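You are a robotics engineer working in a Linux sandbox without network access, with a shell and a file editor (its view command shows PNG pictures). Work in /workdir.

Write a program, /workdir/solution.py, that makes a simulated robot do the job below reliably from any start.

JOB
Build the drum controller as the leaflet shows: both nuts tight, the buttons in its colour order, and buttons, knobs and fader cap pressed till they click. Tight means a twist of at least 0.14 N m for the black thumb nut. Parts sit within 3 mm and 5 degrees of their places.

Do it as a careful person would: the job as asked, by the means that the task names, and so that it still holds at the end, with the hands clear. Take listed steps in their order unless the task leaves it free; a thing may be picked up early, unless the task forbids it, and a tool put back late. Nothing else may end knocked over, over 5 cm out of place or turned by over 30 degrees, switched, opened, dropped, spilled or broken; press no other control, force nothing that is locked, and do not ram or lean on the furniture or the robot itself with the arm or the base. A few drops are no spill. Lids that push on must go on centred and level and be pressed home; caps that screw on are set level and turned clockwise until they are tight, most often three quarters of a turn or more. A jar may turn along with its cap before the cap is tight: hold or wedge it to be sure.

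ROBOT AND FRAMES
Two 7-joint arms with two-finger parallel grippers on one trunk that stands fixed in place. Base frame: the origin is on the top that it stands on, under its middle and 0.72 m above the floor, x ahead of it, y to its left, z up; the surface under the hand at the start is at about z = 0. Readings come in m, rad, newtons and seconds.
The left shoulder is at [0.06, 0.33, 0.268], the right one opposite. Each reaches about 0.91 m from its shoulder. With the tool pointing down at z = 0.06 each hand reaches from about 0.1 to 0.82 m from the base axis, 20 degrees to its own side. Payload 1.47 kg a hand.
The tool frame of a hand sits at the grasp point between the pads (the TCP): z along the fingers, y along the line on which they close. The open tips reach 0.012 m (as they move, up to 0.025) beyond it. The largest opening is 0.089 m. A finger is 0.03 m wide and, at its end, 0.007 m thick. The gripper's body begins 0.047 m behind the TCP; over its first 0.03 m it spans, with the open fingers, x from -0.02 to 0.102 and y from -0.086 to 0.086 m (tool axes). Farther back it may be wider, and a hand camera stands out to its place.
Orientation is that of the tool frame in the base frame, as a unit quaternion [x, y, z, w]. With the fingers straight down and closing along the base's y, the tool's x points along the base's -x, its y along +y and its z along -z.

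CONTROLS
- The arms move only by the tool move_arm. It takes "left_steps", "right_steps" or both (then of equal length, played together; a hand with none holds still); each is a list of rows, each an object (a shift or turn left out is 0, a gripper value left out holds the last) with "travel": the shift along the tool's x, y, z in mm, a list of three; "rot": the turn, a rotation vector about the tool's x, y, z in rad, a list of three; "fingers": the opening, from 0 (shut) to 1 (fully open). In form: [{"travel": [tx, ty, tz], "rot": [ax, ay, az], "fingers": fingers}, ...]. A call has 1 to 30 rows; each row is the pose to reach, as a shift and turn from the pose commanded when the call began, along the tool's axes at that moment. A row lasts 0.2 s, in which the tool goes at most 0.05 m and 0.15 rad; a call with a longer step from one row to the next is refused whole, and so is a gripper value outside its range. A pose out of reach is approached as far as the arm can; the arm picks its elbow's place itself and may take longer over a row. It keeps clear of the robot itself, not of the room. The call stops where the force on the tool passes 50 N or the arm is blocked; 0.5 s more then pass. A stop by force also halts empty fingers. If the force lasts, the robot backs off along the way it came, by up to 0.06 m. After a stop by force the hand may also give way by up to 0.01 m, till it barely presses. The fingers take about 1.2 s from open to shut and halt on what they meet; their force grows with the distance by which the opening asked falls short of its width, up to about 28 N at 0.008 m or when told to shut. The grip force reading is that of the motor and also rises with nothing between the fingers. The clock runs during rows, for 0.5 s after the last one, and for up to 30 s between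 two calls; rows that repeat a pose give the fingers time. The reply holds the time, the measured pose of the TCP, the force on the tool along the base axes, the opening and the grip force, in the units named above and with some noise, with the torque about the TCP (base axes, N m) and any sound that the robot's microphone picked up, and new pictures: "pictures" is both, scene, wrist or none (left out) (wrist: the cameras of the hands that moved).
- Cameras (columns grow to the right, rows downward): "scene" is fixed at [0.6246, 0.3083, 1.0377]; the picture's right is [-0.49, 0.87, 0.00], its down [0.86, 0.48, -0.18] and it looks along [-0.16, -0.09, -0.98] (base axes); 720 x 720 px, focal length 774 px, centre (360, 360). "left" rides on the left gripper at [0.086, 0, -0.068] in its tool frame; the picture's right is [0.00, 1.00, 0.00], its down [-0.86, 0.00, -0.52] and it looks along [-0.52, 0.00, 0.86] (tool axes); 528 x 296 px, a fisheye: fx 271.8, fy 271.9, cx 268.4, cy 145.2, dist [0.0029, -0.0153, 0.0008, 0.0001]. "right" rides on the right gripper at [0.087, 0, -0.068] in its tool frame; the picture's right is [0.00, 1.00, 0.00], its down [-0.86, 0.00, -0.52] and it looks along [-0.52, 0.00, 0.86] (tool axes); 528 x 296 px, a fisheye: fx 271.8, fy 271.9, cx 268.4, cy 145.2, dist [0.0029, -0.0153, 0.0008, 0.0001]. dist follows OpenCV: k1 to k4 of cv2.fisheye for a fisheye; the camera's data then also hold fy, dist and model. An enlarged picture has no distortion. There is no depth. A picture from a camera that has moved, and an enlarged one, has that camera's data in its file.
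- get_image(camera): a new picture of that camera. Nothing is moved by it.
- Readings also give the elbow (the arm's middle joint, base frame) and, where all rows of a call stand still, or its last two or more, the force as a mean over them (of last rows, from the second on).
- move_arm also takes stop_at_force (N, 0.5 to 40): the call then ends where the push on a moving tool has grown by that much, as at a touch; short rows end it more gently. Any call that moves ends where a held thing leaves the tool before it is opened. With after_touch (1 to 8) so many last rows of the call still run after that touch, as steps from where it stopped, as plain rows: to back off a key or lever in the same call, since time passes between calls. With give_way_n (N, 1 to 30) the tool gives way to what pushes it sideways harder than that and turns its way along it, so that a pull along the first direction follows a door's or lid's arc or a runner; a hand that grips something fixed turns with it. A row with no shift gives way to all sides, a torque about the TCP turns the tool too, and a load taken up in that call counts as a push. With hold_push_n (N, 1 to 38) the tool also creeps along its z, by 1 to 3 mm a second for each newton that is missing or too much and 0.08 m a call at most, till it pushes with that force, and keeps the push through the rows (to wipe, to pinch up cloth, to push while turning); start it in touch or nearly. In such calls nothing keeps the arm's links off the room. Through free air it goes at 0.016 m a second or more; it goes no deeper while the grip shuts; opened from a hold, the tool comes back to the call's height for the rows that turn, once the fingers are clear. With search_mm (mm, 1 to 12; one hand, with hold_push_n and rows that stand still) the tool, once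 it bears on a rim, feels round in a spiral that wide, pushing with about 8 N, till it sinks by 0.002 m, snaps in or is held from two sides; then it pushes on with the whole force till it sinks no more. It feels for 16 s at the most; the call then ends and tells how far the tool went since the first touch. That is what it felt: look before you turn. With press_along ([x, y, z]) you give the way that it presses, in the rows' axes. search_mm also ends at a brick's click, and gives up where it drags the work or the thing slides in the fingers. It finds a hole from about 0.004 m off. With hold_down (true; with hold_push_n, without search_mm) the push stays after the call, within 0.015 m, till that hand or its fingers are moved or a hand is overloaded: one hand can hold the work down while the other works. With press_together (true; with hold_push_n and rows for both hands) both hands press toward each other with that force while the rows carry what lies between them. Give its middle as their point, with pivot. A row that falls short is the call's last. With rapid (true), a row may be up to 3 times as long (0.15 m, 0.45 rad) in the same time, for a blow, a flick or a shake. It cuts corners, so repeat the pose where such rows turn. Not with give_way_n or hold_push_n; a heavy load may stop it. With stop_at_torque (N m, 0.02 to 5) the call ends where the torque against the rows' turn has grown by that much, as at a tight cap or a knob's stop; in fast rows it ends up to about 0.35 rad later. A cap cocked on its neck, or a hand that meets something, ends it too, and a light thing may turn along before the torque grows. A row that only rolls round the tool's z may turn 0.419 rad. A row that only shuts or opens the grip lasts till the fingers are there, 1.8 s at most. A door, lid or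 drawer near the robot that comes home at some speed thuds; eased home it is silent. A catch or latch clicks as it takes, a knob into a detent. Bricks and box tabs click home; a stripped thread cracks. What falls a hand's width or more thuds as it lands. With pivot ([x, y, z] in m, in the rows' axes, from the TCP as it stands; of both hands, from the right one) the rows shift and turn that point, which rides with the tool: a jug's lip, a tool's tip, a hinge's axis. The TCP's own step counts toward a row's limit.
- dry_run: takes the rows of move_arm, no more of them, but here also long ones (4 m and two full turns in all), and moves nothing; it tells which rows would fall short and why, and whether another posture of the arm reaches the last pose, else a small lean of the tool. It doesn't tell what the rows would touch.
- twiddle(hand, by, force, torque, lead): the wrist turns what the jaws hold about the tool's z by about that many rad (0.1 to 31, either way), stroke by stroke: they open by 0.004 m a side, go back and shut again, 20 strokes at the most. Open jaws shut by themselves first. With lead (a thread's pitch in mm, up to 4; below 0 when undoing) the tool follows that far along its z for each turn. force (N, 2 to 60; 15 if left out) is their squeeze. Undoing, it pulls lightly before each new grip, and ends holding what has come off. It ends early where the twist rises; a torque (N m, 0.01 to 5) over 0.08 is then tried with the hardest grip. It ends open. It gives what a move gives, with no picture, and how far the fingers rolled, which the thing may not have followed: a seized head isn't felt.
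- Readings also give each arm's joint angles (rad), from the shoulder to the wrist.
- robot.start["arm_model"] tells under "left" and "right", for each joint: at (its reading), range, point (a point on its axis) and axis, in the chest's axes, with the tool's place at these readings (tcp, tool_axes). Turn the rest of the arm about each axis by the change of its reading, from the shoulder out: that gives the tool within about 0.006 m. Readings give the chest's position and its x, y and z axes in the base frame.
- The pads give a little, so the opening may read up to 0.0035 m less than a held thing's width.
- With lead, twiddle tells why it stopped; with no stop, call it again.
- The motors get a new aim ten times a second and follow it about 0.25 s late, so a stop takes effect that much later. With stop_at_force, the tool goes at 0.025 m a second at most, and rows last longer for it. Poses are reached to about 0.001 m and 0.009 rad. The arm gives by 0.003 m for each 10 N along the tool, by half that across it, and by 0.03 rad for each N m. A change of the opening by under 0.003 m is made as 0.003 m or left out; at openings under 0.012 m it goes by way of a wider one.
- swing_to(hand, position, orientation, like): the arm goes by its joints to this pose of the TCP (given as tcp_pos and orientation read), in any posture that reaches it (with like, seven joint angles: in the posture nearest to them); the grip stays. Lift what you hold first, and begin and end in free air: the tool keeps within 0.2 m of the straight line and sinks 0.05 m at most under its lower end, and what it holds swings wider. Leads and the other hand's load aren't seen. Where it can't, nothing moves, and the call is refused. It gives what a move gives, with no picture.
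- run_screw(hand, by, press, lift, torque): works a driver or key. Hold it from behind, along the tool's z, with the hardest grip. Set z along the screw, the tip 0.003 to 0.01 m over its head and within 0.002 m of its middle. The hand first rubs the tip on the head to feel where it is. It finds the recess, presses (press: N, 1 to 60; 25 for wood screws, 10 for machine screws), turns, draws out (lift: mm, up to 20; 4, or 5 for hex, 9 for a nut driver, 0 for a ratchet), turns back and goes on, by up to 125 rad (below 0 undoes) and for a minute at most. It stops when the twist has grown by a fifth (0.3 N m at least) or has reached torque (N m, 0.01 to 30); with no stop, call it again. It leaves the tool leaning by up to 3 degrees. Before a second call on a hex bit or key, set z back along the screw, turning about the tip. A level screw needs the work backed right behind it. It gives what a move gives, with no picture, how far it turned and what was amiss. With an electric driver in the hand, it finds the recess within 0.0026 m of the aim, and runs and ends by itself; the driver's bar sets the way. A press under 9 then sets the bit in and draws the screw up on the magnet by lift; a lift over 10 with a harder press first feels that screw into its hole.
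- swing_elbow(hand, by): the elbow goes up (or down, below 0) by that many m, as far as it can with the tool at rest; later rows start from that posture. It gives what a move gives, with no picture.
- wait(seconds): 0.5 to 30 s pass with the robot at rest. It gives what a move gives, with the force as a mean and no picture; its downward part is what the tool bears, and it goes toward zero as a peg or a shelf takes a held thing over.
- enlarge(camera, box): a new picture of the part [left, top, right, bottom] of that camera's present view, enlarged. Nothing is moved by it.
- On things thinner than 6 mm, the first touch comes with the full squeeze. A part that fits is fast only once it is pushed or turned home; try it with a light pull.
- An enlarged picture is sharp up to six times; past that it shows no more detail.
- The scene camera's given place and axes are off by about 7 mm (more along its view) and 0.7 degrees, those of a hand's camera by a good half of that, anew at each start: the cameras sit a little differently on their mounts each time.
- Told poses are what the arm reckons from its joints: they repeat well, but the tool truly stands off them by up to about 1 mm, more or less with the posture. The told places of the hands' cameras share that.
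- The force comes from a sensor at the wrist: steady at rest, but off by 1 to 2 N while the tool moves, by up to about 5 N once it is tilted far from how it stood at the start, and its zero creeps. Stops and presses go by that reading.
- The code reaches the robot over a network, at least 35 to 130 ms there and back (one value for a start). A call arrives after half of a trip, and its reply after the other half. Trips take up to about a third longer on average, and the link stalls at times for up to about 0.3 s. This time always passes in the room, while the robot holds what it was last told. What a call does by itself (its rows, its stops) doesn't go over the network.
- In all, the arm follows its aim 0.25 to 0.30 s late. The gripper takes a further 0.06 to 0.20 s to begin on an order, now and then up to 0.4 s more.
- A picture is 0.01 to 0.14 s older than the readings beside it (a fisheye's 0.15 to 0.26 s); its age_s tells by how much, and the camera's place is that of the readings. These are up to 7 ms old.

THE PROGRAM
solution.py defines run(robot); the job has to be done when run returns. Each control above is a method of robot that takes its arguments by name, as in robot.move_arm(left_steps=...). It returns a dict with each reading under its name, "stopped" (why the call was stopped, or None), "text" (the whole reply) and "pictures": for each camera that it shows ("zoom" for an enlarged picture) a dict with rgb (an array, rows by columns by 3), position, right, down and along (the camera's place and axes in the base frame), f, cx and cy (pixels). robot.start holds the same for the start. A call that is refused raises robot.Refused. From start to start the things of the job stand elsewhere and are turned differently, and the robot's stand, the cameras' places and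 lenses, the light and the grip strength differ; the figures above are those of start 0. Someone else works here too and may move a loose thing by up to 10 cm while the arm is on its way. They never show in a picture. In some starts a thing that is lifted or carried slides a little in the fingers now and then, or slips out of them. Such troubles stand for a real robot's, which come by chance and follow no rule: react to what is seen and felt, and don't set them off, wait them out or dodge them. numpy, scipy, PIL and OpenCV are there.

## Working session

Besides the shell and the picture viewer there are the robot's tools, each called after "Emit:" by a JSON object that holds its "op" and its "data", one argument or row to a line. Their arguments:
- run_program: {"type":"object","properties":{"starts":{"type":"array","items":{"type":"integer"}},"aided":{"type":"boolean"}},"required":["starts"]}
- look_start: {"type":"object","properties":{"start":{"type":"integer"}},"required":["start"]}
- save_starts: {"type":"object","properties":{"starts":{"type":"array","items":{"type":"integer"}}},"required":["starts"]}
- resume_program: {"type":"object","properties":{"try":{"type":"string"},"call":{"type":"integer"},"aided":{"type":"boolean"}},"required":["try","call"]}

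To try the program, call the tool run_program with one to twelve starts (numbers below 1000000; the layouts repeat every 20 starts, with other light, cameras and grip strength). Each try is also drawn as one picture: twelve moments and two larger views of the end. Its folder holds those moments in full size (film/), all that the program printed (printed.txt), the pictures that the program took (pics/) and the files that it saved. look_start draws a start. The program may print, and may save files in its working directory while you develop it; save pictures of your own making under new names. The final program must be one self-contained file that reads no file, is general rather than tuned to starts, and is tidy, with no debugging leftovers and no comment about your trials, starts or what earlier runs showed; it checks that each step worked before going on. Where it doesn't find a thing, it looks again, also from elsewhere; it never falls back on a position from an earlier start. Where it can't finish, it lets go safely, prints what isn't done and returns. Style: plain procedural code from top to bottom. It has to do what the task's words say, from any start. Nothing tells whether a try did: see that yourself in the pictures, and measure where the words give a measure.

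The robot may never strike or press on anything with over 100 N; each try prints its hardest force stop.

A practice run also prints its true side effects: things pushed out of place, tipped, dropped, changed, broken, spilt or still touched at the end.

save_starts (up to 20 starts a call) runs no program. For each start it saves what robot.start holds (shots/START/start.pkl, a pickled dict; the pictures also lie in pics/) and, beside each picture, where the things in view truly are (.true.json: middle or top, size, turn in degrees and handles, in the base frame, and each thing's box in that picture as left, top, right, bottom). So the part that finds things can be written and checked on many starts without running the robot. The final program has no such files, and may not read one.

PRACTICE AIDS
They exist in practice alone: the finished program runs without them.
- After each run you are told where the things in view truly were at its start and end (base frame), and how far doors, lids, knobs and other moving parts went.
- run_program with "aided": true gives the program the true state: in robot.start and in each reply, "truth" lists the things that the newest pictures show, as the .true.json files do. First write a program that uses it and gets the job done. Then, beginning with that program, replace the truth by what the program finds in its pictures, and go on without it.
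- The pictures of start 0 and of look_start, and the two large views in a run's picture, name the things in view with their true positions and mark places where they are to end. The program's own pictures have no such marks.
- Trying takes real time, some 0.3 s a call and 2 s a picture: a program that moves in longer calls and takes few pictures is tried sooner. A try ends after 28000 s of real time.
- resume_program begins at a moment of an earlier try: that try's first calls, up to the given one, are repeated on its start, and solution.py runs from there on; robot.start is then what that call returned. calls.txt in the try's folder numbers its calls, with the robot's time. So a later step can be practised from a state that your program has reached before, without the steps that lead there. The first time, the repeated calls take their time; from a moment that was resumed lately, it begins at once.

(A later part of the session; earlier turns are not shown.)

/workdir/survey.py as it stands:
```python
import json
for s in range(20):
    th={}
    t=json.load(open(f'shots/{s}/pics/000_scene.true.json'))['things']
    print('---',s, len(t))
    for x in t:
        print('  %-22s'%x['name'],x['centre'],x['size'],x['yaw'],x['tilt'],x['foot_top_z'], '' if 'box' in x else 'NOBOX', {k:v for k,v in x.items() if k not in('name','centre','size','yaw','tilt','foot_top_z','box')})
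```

View /workdir/pics/sheet0.jpg

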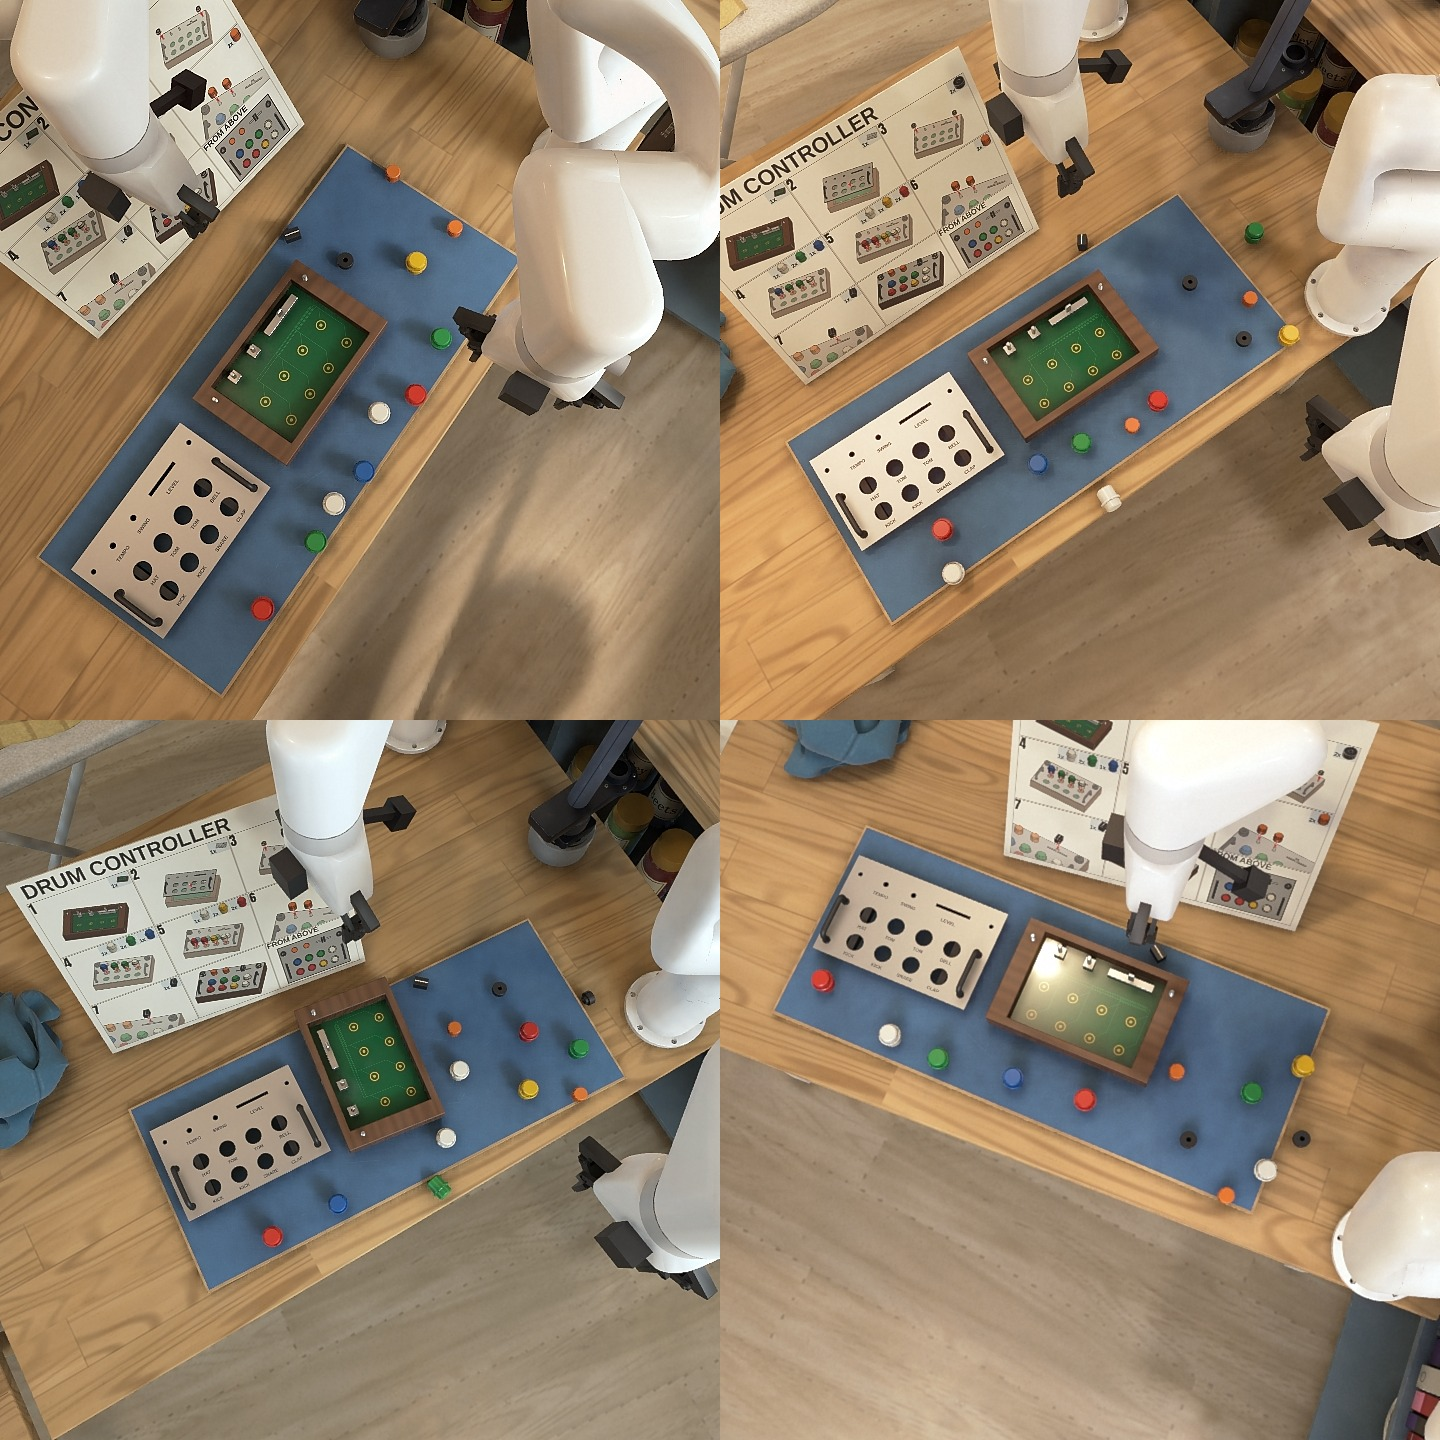

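View /workdir/pics/sheet1.jpg

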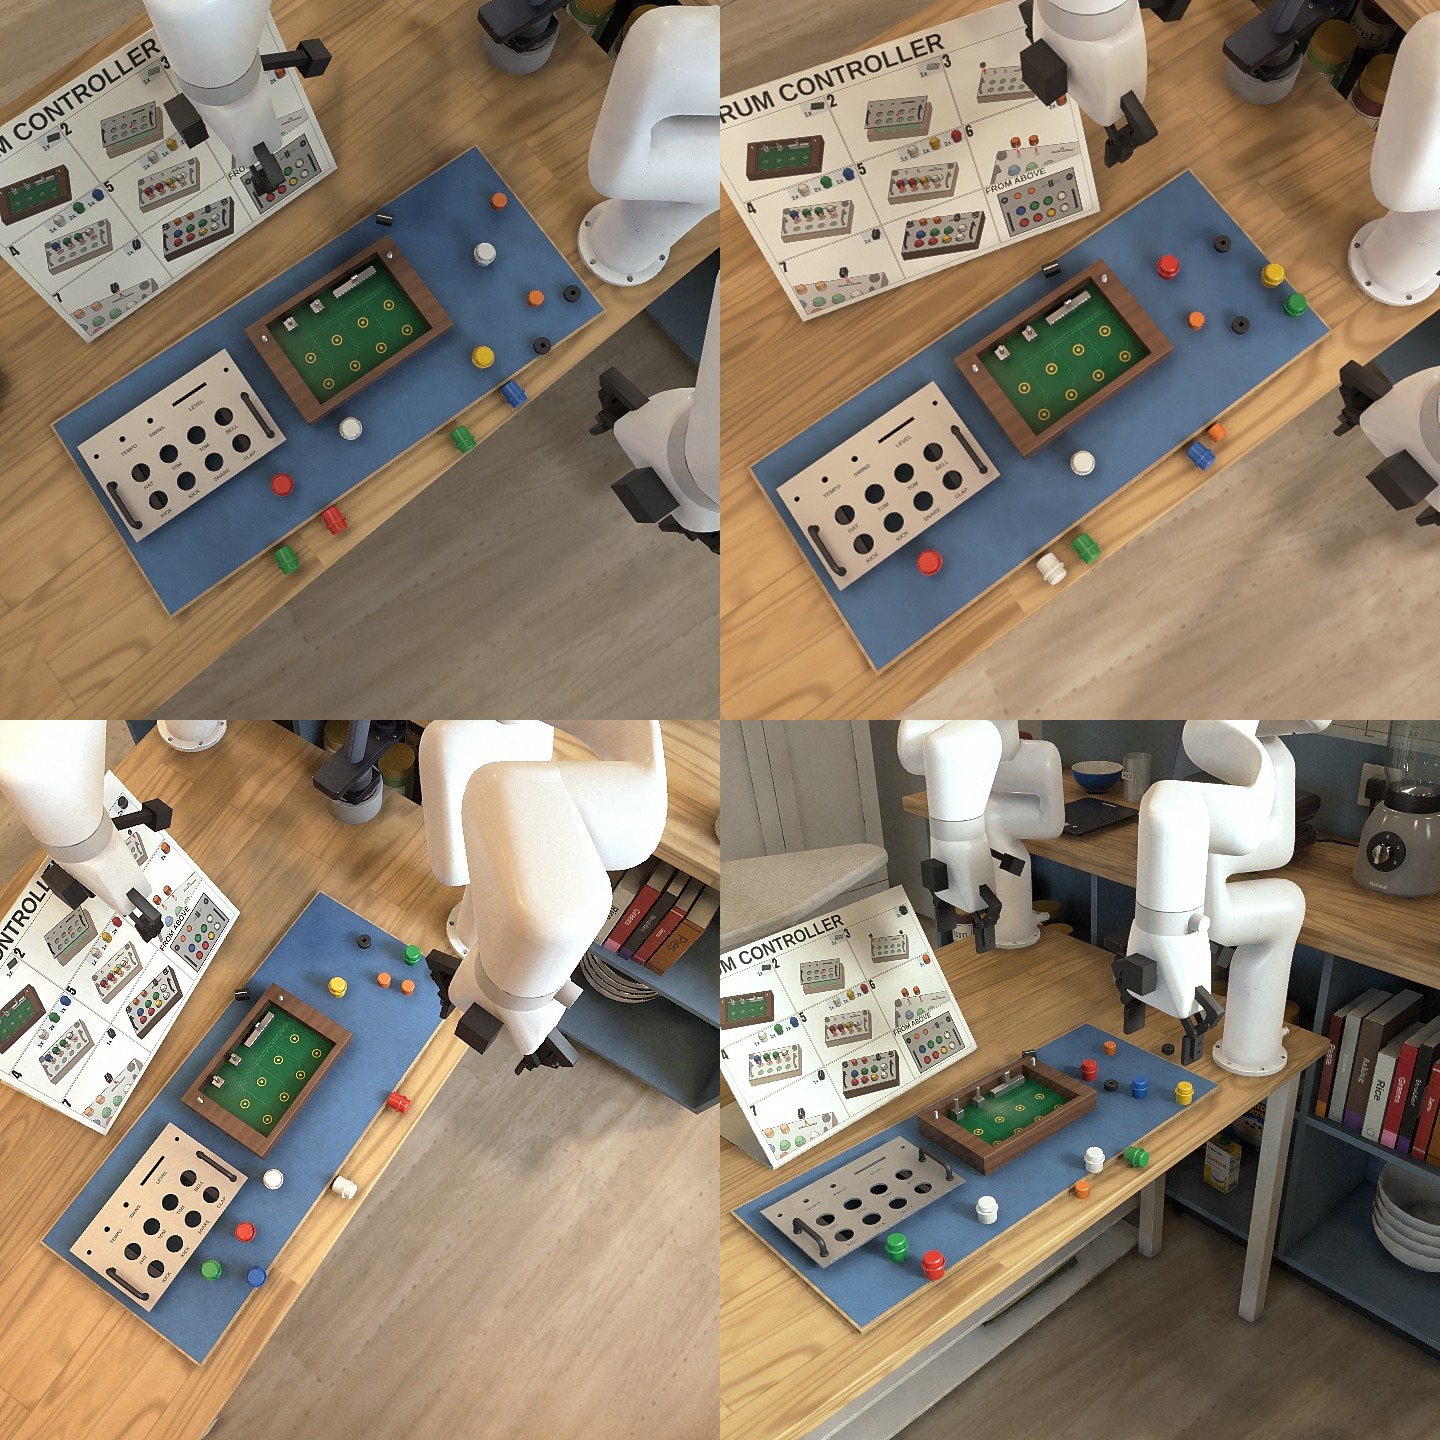

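```bash
cd /workdir; python3 -c "
from PIL import Image
import pickle
im=Image.new('RGB',(1600,1200))
for i in range(12):
    s=pickle.load(open(f'shots/{8+i}/start.pkl','rb'))
    im.paste(Image.fromarray(s['pictures']['scene']['rgb']).resize((400,400),Image.LANCZOS),((i%4)*400,(i//4)*400))
im.save(f'pics/sheetB.jpg',quality=92)
for i in range(20):
    s=pickle.load(open(f'shots/{i}/start.pkl','rb'))
    p=s['pictures']['scene']
    print(i,p['position'],p['along'],p['f'],s['left_tcp_pos'],s['right_tcp_pos'], s['chest position'], s['pictures']['left']['f'], s['pictures']['left']['rgb'].shape)
"
```

```text
0 [0.6246 0.3083 1.0377] [-0.1578 -0.0894 -0.9834] 774.4 [0.4317, 0.3788, 0.271] [0.4614, -0.0361, 0.268] [-0.0, 0.0001, 0.2679] 271.8 (296, 528, 3)
1 [0.6425 0.4475 1.027 ] [-0.1818 -0.2601 -0.9483] 738.1 [0.376, 0.5189, 0.3398] [0.3897, 0.0338, 0.3052] [-0.0001, 0.0, 0.2681] 271.8 (296, 528, 3)
2 [0.665  0.3492 1.0493] [-0.1471 -0.1996 -0.9688] 703.3 [0.4376, 0.474, 0.3344] [0.4628, 0.0114, 0.3229] [0.0002, -0.0001, 0.2679] 271.8 (296, 528, 3)
3 [0.415  0.4347 1.1518] [ 0.0547 -0.1828 -0.9816] 867.5 [0.2109, 0.7009, 0.3355] [0.4592, 0.0575, 0.2689] [0.0002, 0.0001, 0.2679] 271.8 (296, 528, 3)
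4 [0.5725 0.4397 1.0267] [-0.1133 -0.1683 -0.9792] 776.8 [0.3486, 0.538, 0.3656] [0.4598, 0.0525, 0.2691] [-0.0001, 0.0001, 0.2679] 271.8 (296, 528, 3)
5 [0.659  0.4017 1.0026] [-0.1851 -0.2241 -0.9568] 808.3 [0.3916, 0.4826, 0.3298] [0.3848, 0.0712, 0.3475] [0.0001, -0.0001, 0.268] 271.8 (296, 528, 3)
6 [0.6173 0.533  1.0553] [-0.2131 -0.1789 -0.9605] 709.9 [0.3447, 0.4738, 0.3653] [0.4627, 0.0177, 0.2748] [-0.0001, 0.0002, 0.268] 271.8 (296, 528, 3)
7 [1.1447 1.1161 0.8207] [-0.5467 -0.6266 -0.5554] 906.6 [0.4451, 0.4798, 0.2579] [0.4552, 0.0854, 0.2675] [-0.0001, -0.0, 0.268] 271.8 (296, 528, 3)
8 [0.8672 0.3338 0.9789] [-0.3567 -0.0965 -0.9292] 720.7 [0.3733, 0.4003, 0.3278] [0.4619, -0.0211, 0.3266] [0.0, -0.0001, 0.268] 271.8 (296, 528, 3)
9 [1.168  0.5625 0.7161] [-0.7076 -0.3214 -0.6293] 770.5 [0.355, 0.5333, 0.3287] [0.3897, 0.0411, 0.3631] [0.0, 0.0001, 0.268] 271.8 (296, 528, 3)
10 [0.5553 0.523  0.9773] [-0.0752 -0.2662 -0.961 ] 720.8 [0.351, 0.5367, 0.3657] [0.4624, 0.0248, 0.296] [-0.0001, 0.0, 0.2681] 271.8 (296, 528, 3)
11 [0.5014 0.4047 1.0277] [ 0.0145 -0.1745 -0.9845] 707.8 [0.3712, 0.4307, 0.3194] [0.3885, 0.0484, 0.3344] [0.0001, -0.0001, 0.2679] 271.8 (296, 528, 3)
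12 [0.7429 0.5227 0.986 ] [-0.2813 -0.2776 -0.9186] 766.8 [0.3677, 0.5247, 0.3365] [0.4582, 0.0626, 0.2748] [-0.0001, -0.0001, 0.2679] 271.8 (296, 528, 3)
13 [0.6868 0.3521 1.0397] [-0.1616 -0.1977 -0.9669] 814.3 [0.3712, 0.3834, 0.2992] [0.4627, -0.0002, 0.3631] [0.0, 0.0001, 0.2681] 271.8 (296, 528, 3)
14 [0.7311 0.4644 1.0166] [-0.2038 -0.2602 -0.9438] 845.6 [0.3948, 0.5344, 0.3527] [0.4565, 0.0726, 0.2665] [-0.0, -0.0002, 0.268] 271.8 (296, 528, 3)
15 [0.3787 0.46   0.98  ] [ 0.0923 -0.2224 -0.9706] 686.7 [0.3963, 0.504, 0.2777] [0.4552, 0.0839, 0.2852] [0.0, 0.0, 0.2679] 271.8 (296, 528, 3)
16 [1.0183 0.7614 0.7384] [-0.6189 -0.4117 -0.6689] 703.3 [0.4173, 0.4859, 0.2947] [0.4632, -0.0, 0.3188] [-0.0001, 0.0001, 0.2681] 271.8 (296, 528, 3)
17 [0.6138 0.4326 1.0301] [-0.1348 -0.1578 -0.9782] 728.0 [0.3496, 0.5372, 0.3421] [0.4628, 0.019, 0.3229] [-0.0001, -0.0, 0.268] 271.8 (296, 528, 3)
18 [0.6346 0.332  1.0149] [-0.191  -0.1784 -0.9652] 849.8 [0.4427, 0.4789, 0.3527] [0.4626, 0.0028, 0.3409] [0.0, -0.0001, 0.268] 271.8 (296, 528, 3)
19 [0.5976 0.5163 1.0243] [-0.147  -0.3147 -0.9377] 700.6 [0.3745, 0.3907, 0.3287] [0.4615, 0.0306, 0.3326] [0.0001, 0.0001, 0.2679] 271.8 (296, 528, 3)
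```

View /workdir/pics/sheetB.jpg

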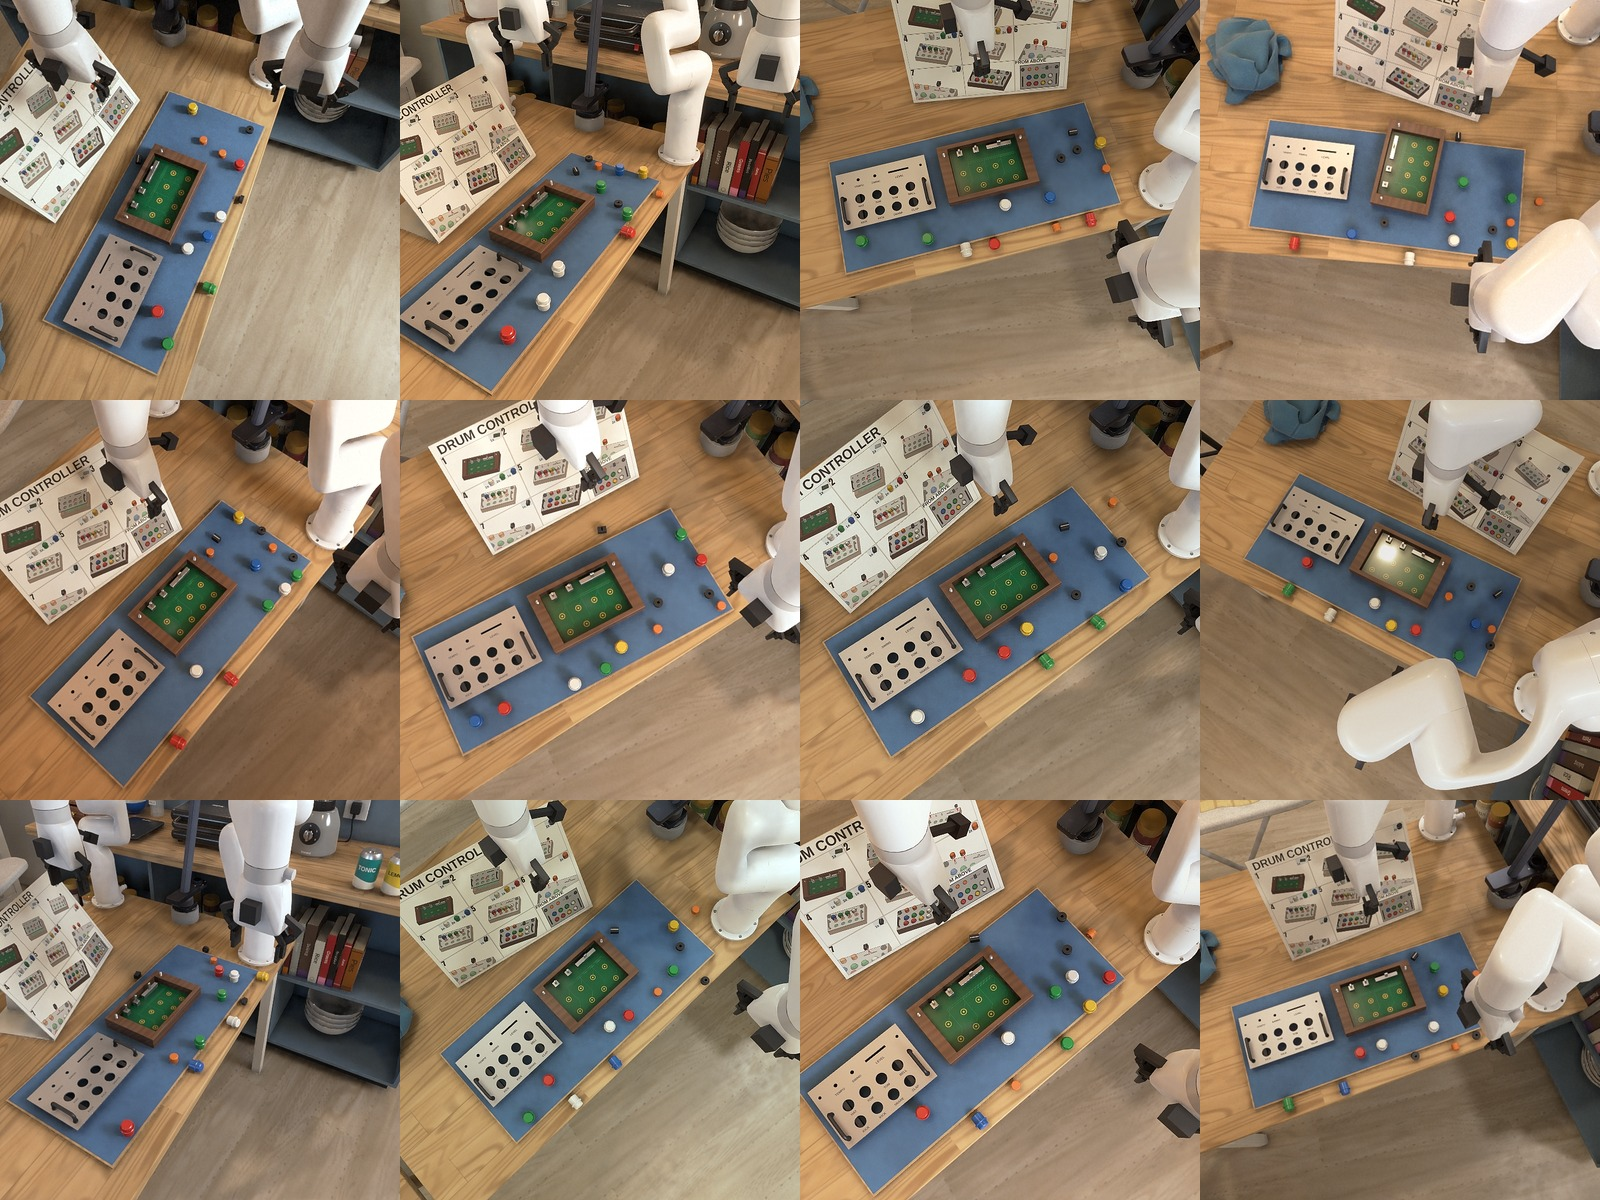

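```bash
cd /workdir; cat > solution.py <<'E'
import numpy as np
from PIL import Image
def run(robot):
    for i,b in enumerate([[0,40,340,380],[200,170,320,290],[200,60,320,180],[110,200,230,320],[40,230,160,350],[40,290,160,410],[80,130,200,250],[0,190,120,310],[250,250,450,450],[80,360,290,570],[340,450,440,550],[320,200,400,280],[490,280,590,380]]):
        r=robot.enlarge(camera='scene',box=b)
        p=r['pictures']['zoom']
        print({k:v for k,v in p.items() if k!='rgb'},p['rgb'].shape)
    print(r['text'])
    print(r.keys())
    print([m for m in dir(robot) if not m.startswith('_')])
E
```

```text
(no output)
```

Emit:
{"op": "run_program", "data": {
  "starts": [1]
}}

```text
start 1: the program ran to its end; ended at 1 s after 13 calls; force stops 0; side effects: none; picture: runs/004_start1/film.png
truly, at the start (base frame, m): controller case middle [0.465, 0.163, 0.035], turned 179.0 degrees; face plate middle [0.727, 0.161, 0.038], turned 179.0 degrees; black thumb nut middle [0.235, 0.294, 0.016], turned 99.0 degrees; black thumb nut middle [0.244, 0.178, 0.016], turned -133.0 degrees; red drum button middle [0.396, 0.297, 0.024], turned 179.0 degrees; red drum button middle [0.738, 0.272, 0.024], turned 113.0 degrees; yellow drum button middle [0.181, 0.329, 0.024], turned -144.0 degrees; white drum button middle [0.531, 0.367, 0.014], turned -173.0 degrees; blue drum button middle [0.585, 0.273, 0.024], turned 66.0 degrees; green drum button middle [0.111, 0.169, 0.015], turned 58.0 degrees; green drum button middle [0.519, 0.284, 0.024], turned 74.0 degrees; white drum button middle [0.756, 0.327, 0.024], turned 163.0 degrees; orange encoder knob middle [0.188, 0.251, 0.018], turned -104.0 degrees; orange encoder knob middle [0.445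, 0.303, 0.018], turned 1.0 degrees; fader cap middle [0.334, 0.027, 0.011], turned -34.0 degrees; leaflet middle [0.586, -0.125, 0.133], turned -178.0 degrees
truly, at the end (base frame, m): controller case middle [0.465, 0.163, 0.035], turned 179.0 degrees; face plate middle [0.727, 0.161, 0.038], turned 179.0 degrees; black thumb nut middle [0.235, 0.294, 0.016], turned 99.0 degrees; black thumb nut middle [0.244, 0.178, 0.016], turned -133.0 degrees; red drum button middle [0.396, 0.297, 0.024], turned 179.0 degrees; red drum button middle [0.738, 0.272, 0.024], turned 113.0 degrees; yellow drum button middle [0.181, 0.329, 0.024], turned -144.0 degrees; white drum button middle [0.531, 0.367, 0.014], turned -173.0 degrees; blue drum button middle [0.585, 0.273, 0.024], turned 66.0 degrees; green drum button middle [0.111, 0.169, 0.015], turned 58.0 degrees; green drum button middle [0.519, 0.284, 0.024], turned 74.0 degrees; white drum button middle [0.756, 0.327, 0.024], turned 163.0 degrees; orange encoder knob middle [0.188, 0.251, 0.018], turned -104.0 degrees; orange encoder knob middle [0.445, 0.303, 0.018], turned 1.0 degrees; fader cap middle [0.334, 0.027, 0.011], turned -34.0 degrees; leaflet middle [0.586, -0.125, 0.133], turned -178.0 degrees
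818, -0.2601, -0.9483]), 'f': 4428.6, 'cx': 1500.0, 'cy': 960.0, 'age_s': 0.049} (720, 720, 3)
{'position': array([0.6425, 0.4475, 1.027 ]), 'right': array([-0.8197,  0.5728,  0.    ]), 'down': array([ 0.5432,  0.7773, -0.3174]), 'along': array([-0.1818, -0.2601, -0.9483]), 'f': 4428.6, 'cx': 1920.0, 'cy': 780.0, 'age_s': 0.072} (720, 720, 3)
{'position': array([0.6425, 0.4475, 1.027 ]), 'right': array([-0.8197,  0.5728,  0.    ]), 'down': array([ 0.5432,  0.7773, -0.3174]), 'along': array([-0.1818, -0.2601, -0.9483]), 'f': 4428.6, 'cx': 1920.0, 'cy': 420.0, 'age_s': 0.095} (720, 720, 3)
{'position': array([0.6425, 0.4475, 1.027 ]), 'right': array([-0.8197,  0.5728,  0.    ]), 'down': array([ 0.5432,  0.7773, -0.3174]), 'along': array([-0.1818, -0.2601, -0.9483]), 'f': 4428.6, 'cx': 1680.0, 'cy': 1380.0, 'age_s': 0.051} (720, 720, 3)
{'position': array([0.6425, 0.4475, 1.027 ]), 'right': array([-0.8197,  0.5728,  0.    ]), 'down': array([ 0.5432,  0.7773, -0.3174]), 'along': array([-0.1818, -0.2601, -0.9483]), 'f': 4428.6, 'cx': 2160.0, 'cy': 1020.0, 'age_s': 0.064} (720, 720, 3)
{'position': array([0.6425, 0.4475, 1.027 ]), 'right': array([-0.8197,  0.5728,  0.    ]), 'down': array([ 0.5432,  0.7773, -0.3174]), 'along': array([-0.1818, -0.2601, -0.9483]), 'f': 2657.2, 'cx': 396.0, 'cy': 396.0, 'age_s': 0.078} (720, 720, 3)
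{'position': array([0.6425, 0.4475, 1.027 ]), 'right': array([-0.8197,  0.5728,  0.    ]), 'down': array([ 0.5432,  0.7773, -0.3174]), 'along': array([-0.1818, -0.2601, -0.9483]), 'f': 2530.6, 'cx': 960.0, 'cy': 0.0, 'age_s': 0.101} (720, 720, 3)
{'position': array([0.6425, 0.4475, 1.027 ]), 'right': array([-0.8197,  0.5728,  0.    ]), 'down': array([ 0.5432,  0.7773, -0.3174]), 'along': array([-0.1818, -0.2601, -0.9483]), 'f': 5314.3, 'cx': 144.0, 'cy': -648.0, 'age_s': 0.077} (720, 720, 3)
{'position': array([0.6425, 0.4475, 1.027 ]), 'right': array([-0.8197,  0.5728,  0.    ]), 'down': array([ 0.5432,  0.7773, -0.3174]), 'along': array([-0.1818, -0.2601, -0.9483]), 'f': 6642.9, 'cx': 360.0, 'cy': 1440.0, 'age_s': 0.1} (720, 720, 3)
{'position': array([0.6425, 0.4475, 1.027 ]), 'right': array([-0.8197,  0.5728,  0.    ]), 'down': array([ 0.5432,  0.7773, -0.3174]), 'along': array([-0.1818, -0.2601, -0.9483]), 'f': 5314.3, 'cx': -936.0, 'cy': 576.0, 'age_s': 0.057} (720, 720, 3)
7.20 times; it has an f, cx and cy of its own
dict_keys(['stopped', 'text', '7.20 times; it has an f, cx and cy of its own', 'pictures'])
['Refused', 'start']
```

```bash
cd /workdir; ls runs/004_start1 runs/004_start1/pics; cat > sheet.py <<'E'
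import sys
from PIL import Image
def sheet(files,out,cols=3,size=None):
    ims=[Image.open(f).convert('RGB') for f in files]
    if size: ims=[im.resize((size,int(size*im.height/im.width)),Image.LANCZOS) for im in ims]
    w=max(i.width for i in ims);h=max(i.height for i in ims)
    rows=(len(ims)+cols-1)//cols
    S=Image.new('RGB',(w*cols,h*rows))
    for k,im in enumerate(ims): S.paste(im,((k%cols)*w,(k//cols)*h))
    S.save(out,quality=92)
if __name__=='__main__':
    sheet(sys.argv[4:],sys.argv[1],int(sys.argv[2]),int(sys.argv[3]) or None)
E
f=($(ls runs/004_start1/pics/*zoom*.png)); python3 sheet.py pics/a.jpg 3 560 ${f[@]:0:9}; python3 sheet.py pics/b.jpg 3 500 ${f[@]:9:4}
```

```text
runs/004_start1:
calls.txt
film
film.png
pics
printed.txt
solution.py

runs/004_start1/pics:
000_left.json
000_left.png
000_right.json
000_right.png
000_scene.json
000_scene.png
001_zoom.json
001_zoom.png
002_zoom.json
002_zoom.png
003_zoom.json
003_zoom.png
004_zoom.json
004_zoom.png
005_zoom.json
005_zoom.png
006_zoom.json
006_zoom.png
007_zoom.json
007_zoom.png
008_zoom.json
008_zoom.png
009_zoom.json
009_zoom.png
010_zoom.json
010_zoom.png
011_zoom.json
011_zoom.png
012_zoom.json
012_zoom.png
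013_zoom.json
013_zoom.png
```

View /workdir/pics/a.jpg

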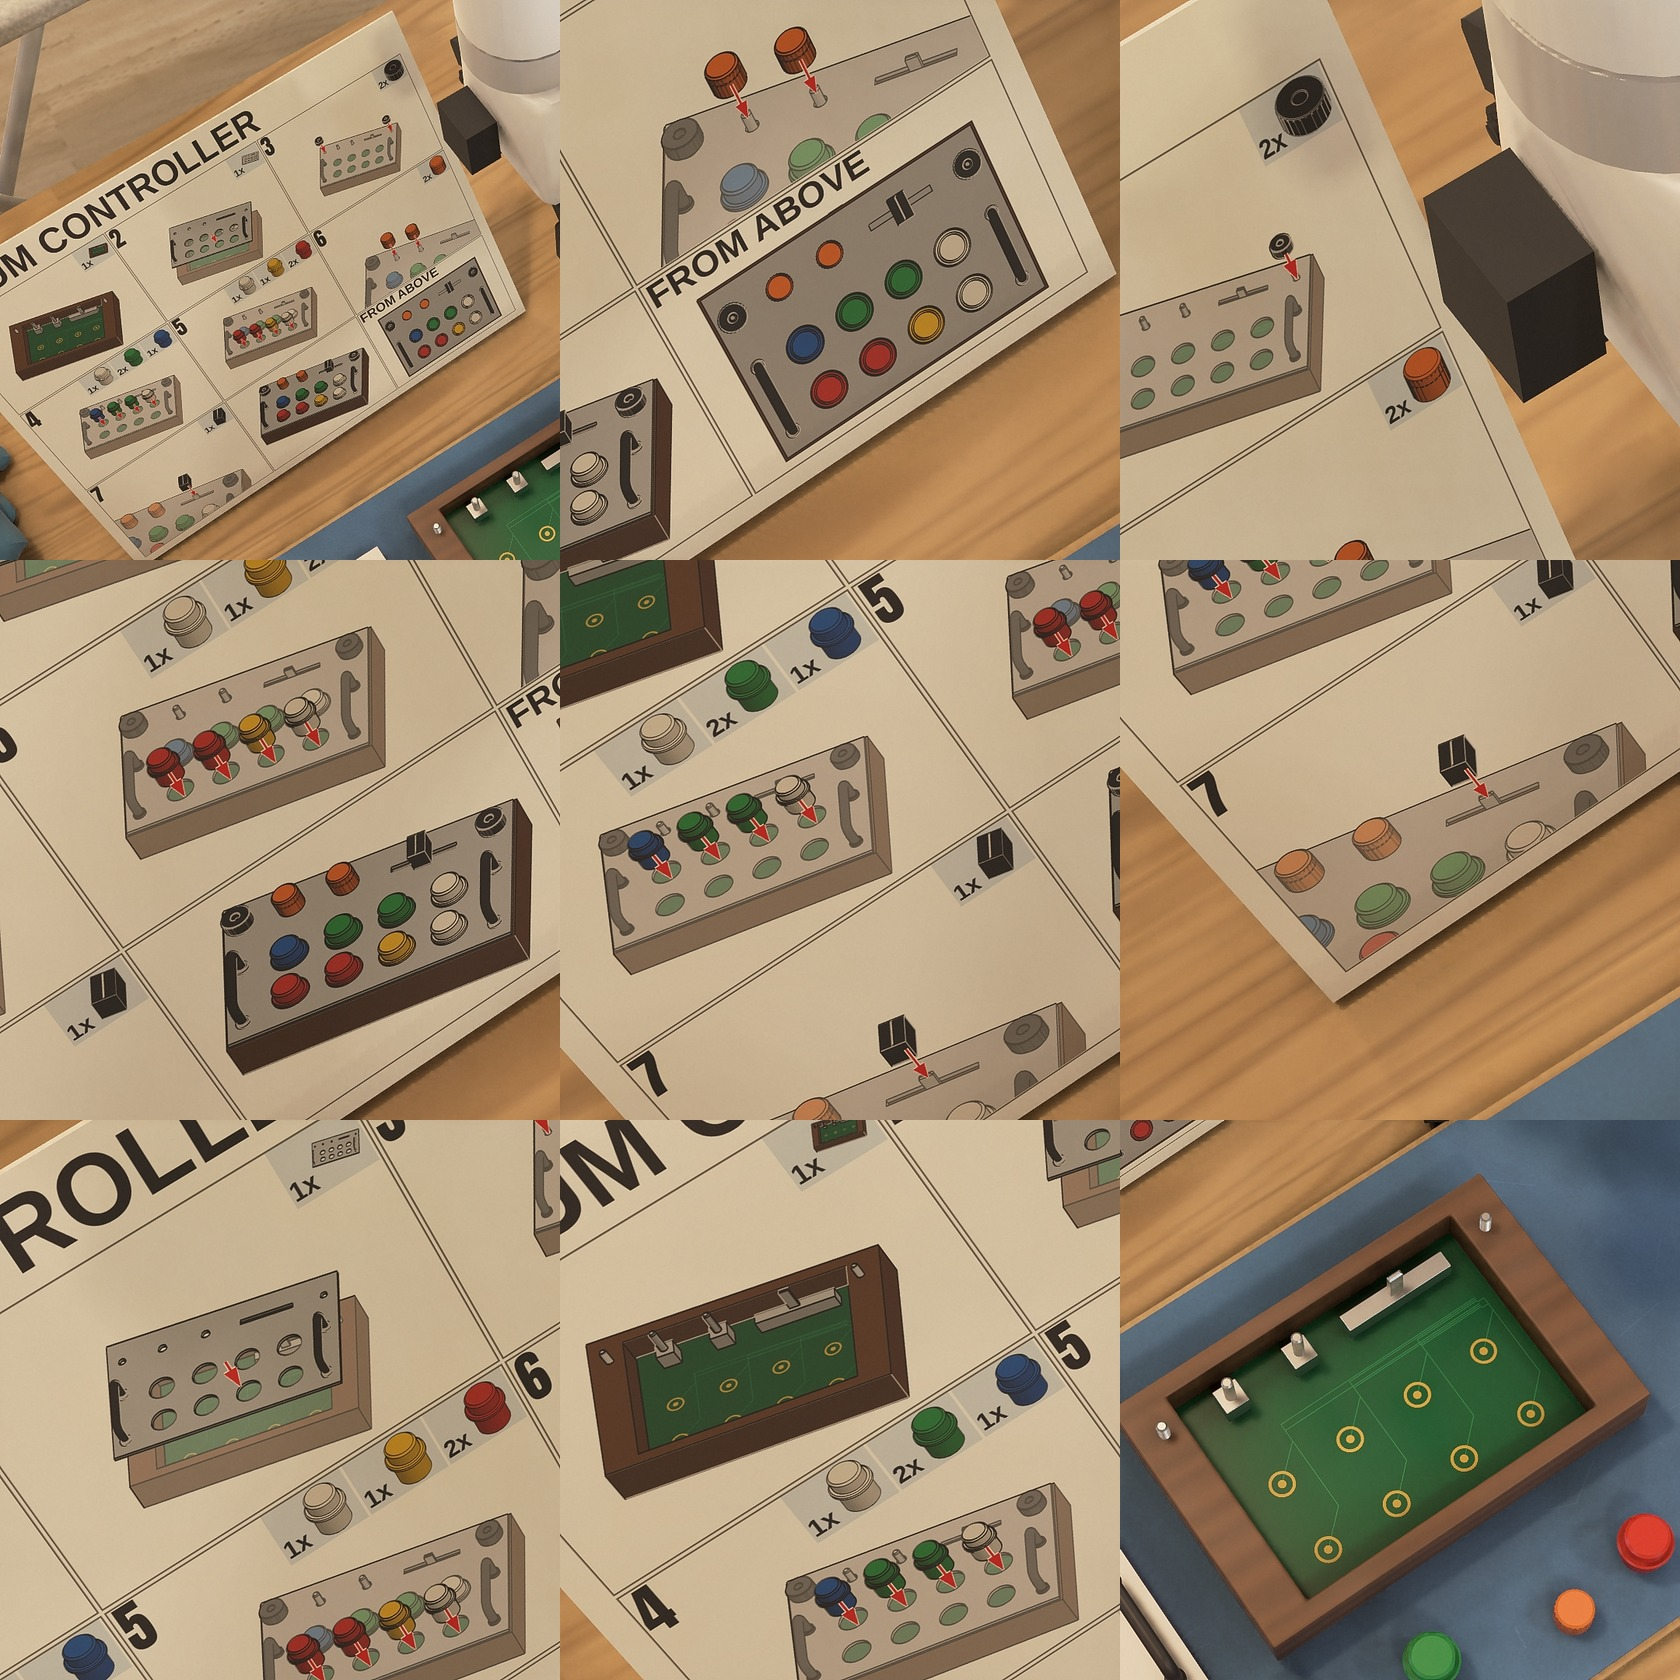

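View /workdir/pics/b.jpg

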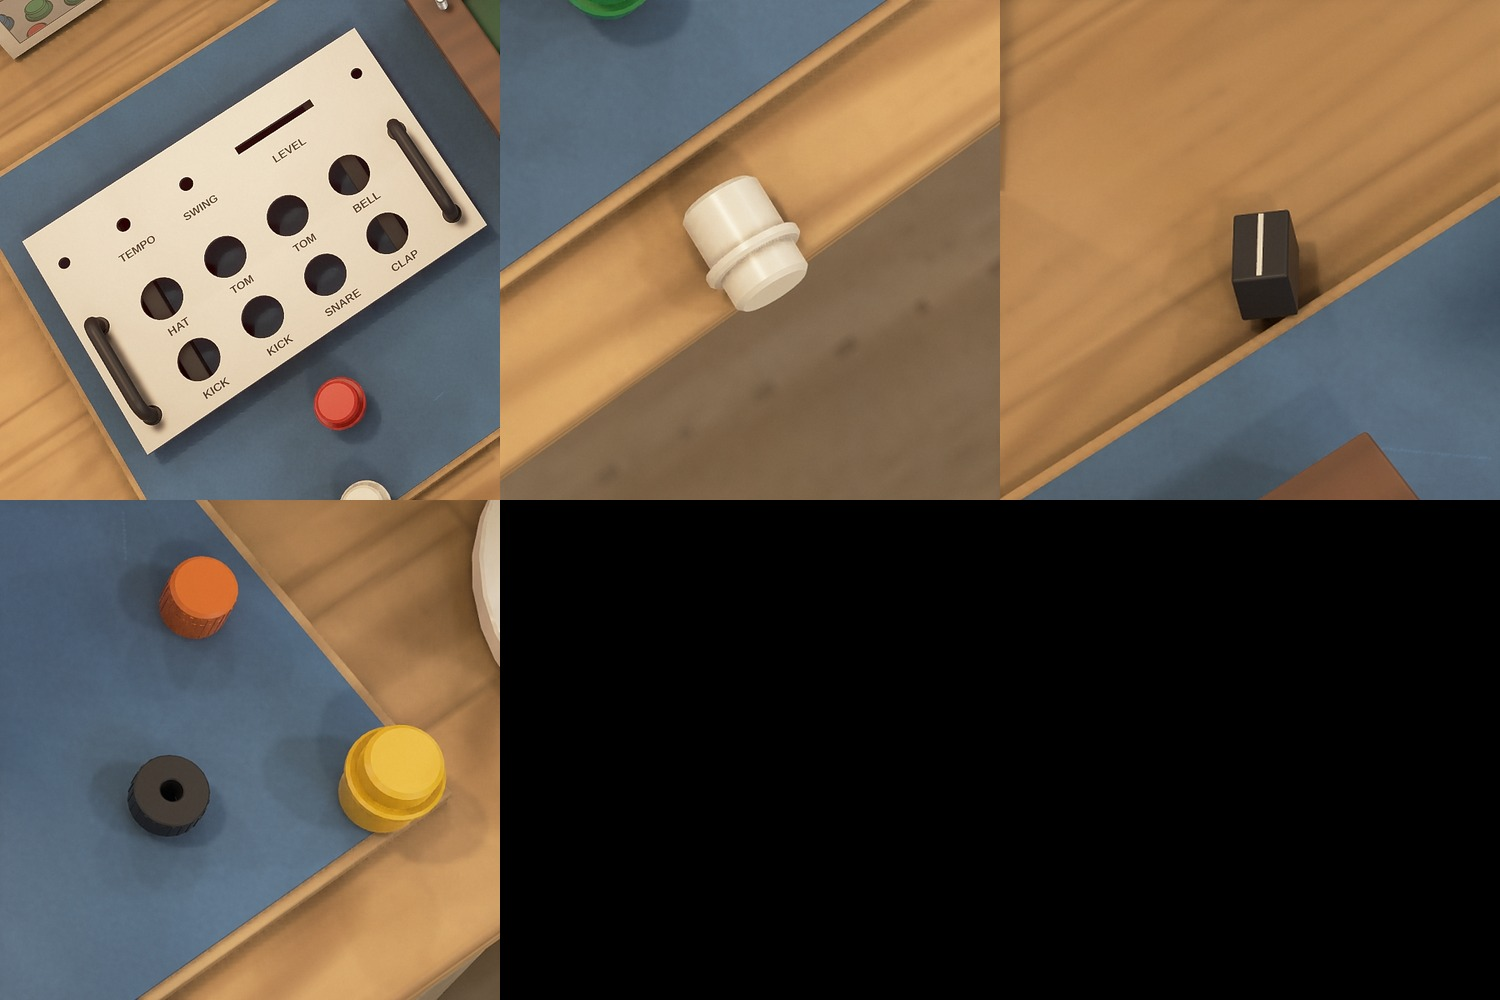

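```bash
mkdir -p /workdir/src /workdir/exp; cd /workdir
cat > exp/lib0.py <<'E'
import numpy as np, pickle, json
from scipy.spatial.transform import Rotation as Rot
np.set_printoptions(precision=4, suppress=True, linewidth=160)
S={}
def init(robot):
    S['robot']=robot; S['last']=robot.start; S['pics']=[]
def pose(h,r=None):
    r=r or S['last']
    return np.array(r[h+'_tcp_pos']), Rot.from_quat(r[h+'_orientation']).as_matrix()
def call(name,**k):
    r=getattr(S['robot'],name)(**k)
    if 'left_tcp_pos' in r: S['last']=r
    return r
def down(yaw,tilt=0):
    """tool pointing down, tool x at azimuth yaw (deg); tilt about tool y (deg, + = tool z leans toward tool +x)"""
    R=Rot.from_euler('z',np.radians(yaw)).as_matrix()@np.diag([1.,-1,-1])
    return R@Rot.from_euler('y',np.radians(tilt)).as_matrix()
def rows_to(h,p,R,step=0.04,rstep=0.13,fingers=None):
    p0,R0=pose(h)
    d=R0.T@(np.array(p)-p0); w=Rot.from_matrix(R0.T@R).as_rotvec()
    n=max(1,int(np.ceil(max(np.linalg.norm(d)/step,np.linalg.norm(w)/rstep))))
    rows=[]
    for i in range(1,n+1):
        row={'travel':(d*1000*i/n).tolist(),'rot':(w*i/n).tolist()}
        if fingers is not None: row['fingers']=fingers
        rows.append(row)
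    return rows
def goto(h,p,R=None,step=0.04,rstep=0.13,fingers=None,**k):
    if R is None: R=pose(h)[1]
    while True:
        rows=rows_to(h,p,R,step,rstep,fingers)
        r=call('move_arm',**{h+'_steps':rows[:30]},**k)
        if len(rows)<=30 or r['stopped']: break
    return r
def grip(h,w):
    return call('move_arm',**{h+'_steps':[{'fingers':float(np.clip(w/0.089,0,1))}]})
def swing(h,p,R,like=None):
    k={} if like is None else {'like':list(map(float,like))}
    return call('swing_to',hand=h,position=list(map(float,p)),orientation=Rot.from_matrix(R).as_quat().tolist(),**k)
def rep(h,tag=''):
    r=S['last']; p,R=pose(h)
    print(tag,'t=%.1f'%r['time_s'],p,'z',R[:,2],'x',R[:,0],'F',r[h+'_wrist_force'],'M',r[h+'_moment'],'w',r[h+'_width'],r[h+'_finger_force'],'q',r[h+'_joint angles'],'stop',r['stopped'])
def extra(r):
    skip=('time_s','left_','right_','chest ','pictures')
    print('   |',' / '.join(l for l in r['text'].split('\n') if not l.startswith(skip)))
def project(pic,P):
    P=np.atleast_2d(P)-np.array(pic['position'])
    x,y,z=P@np.array(pic['right']),P@np.array(pic['down']),P@np.array(pic['along'])
    if pic.get('model')=='fisheye':
        r=np.hypot(x,y); th=np.arctan2(r,z); k=pic['dist']
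        td=th*(1+k[0]*th**2+k[1]*th**4+k[2]*th**6+k[3]*th**8)
        return np.stack([pic['cx']+pic['f']*td*x/r,pic['cy']+pic['fy']*td*y/r],1)
    return np.stack([pic['cx']+pic['f']*x/z,pic['cy']+pic['f']*y/z],1)
def zoom_at(cam,pic,P,half):
    u,v=project(pic,P)[0]
    H,W=pic['rgb'].shape[:2]
    u=np.clip(u,half,W-half); v=np.clip(v,half,H-half)
    return call('enlarge',camera=cam,box=[int(u-half),int(v-half),int(u+half),int(v+half)])['pictures']['zoom']
def picture(cam):
    return call('get_image',camera=cam)['pictures'][cam]
def truth(r,name):
    return [t for t in r['truth'] if t['name']==name]
E
cat > exp/e1.py <<'E'
def run(robot):
    init(robot)
    print(type(robot.start['truth']), str(robot.start['truth'])[:600])
    r=goto('right',[0.25,-0.25,0.40]); rep('right')
    r=swing('left',[0.60,0.16,0.12],down(0)); rep('left'); extra(r)
    p=picture('left')
    for b in ([0,0,528,296],[132,0,396,148],[200,100,288,188],[0,0,200,200],[220,120,308,169]):
        r=call('enlarge',camera='left',box=b); z=r['pictures']['zoom']; extra(r)
        print({k:v for k,v in z.items() if k!='rgb'},z['rgb'].shape)
    sc=picture('scene')
    r=goto('left',[0.45,0.25,0.25],down(0,0)); rep('left')
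    r=goto('left',[0.45,0.25,0.25],down(60,0)); rep('left')
    r=goto('left',[0.45,0.25,0.25],down(60,0)); rep('left')
    r=goto('left',[0.45,0.25,0.25],down(0,0)); rep('left')
    r=goto('left',[0.60,0.25,0.25],down(0,80)); rep('left')
    zoom_at('scene',sc,[0.5,0.25,0.27],180)
    grip('left',0.022); rep('left')
    zoom_at('scene',sc,[0.57,0.25,0.27],90)
    picture('left')
    grip('left',0.0); rep('left')
    zoom_at('scene',sc,[0.57,0.25,0.27],90)
    picture('left')
    R=down(0,80)@Rot.from_euler('z',np.pi/2).as_matrix()
    r=goto('left',[0.60,0.25,0.25],R); rep('left')
    zoom_at('scene',sc,[0.5,0.25,0.27],180)
    r=call('dry_run',left_steps=[{'travel':[0,0,100]},{'travel':[0,0,400]}]); print(r)
    print(picture('left').keys())
    print(str(S['last'].get('truth'))[:300])
E
cat > mk.sh <<'E'
#!/bin/bash
cat "$@" > /workdir/solution.py
E
chmod +x mk.sh; ./mk.sh exp/lib0.py exp/e1.py
```

```text
(no output)
```

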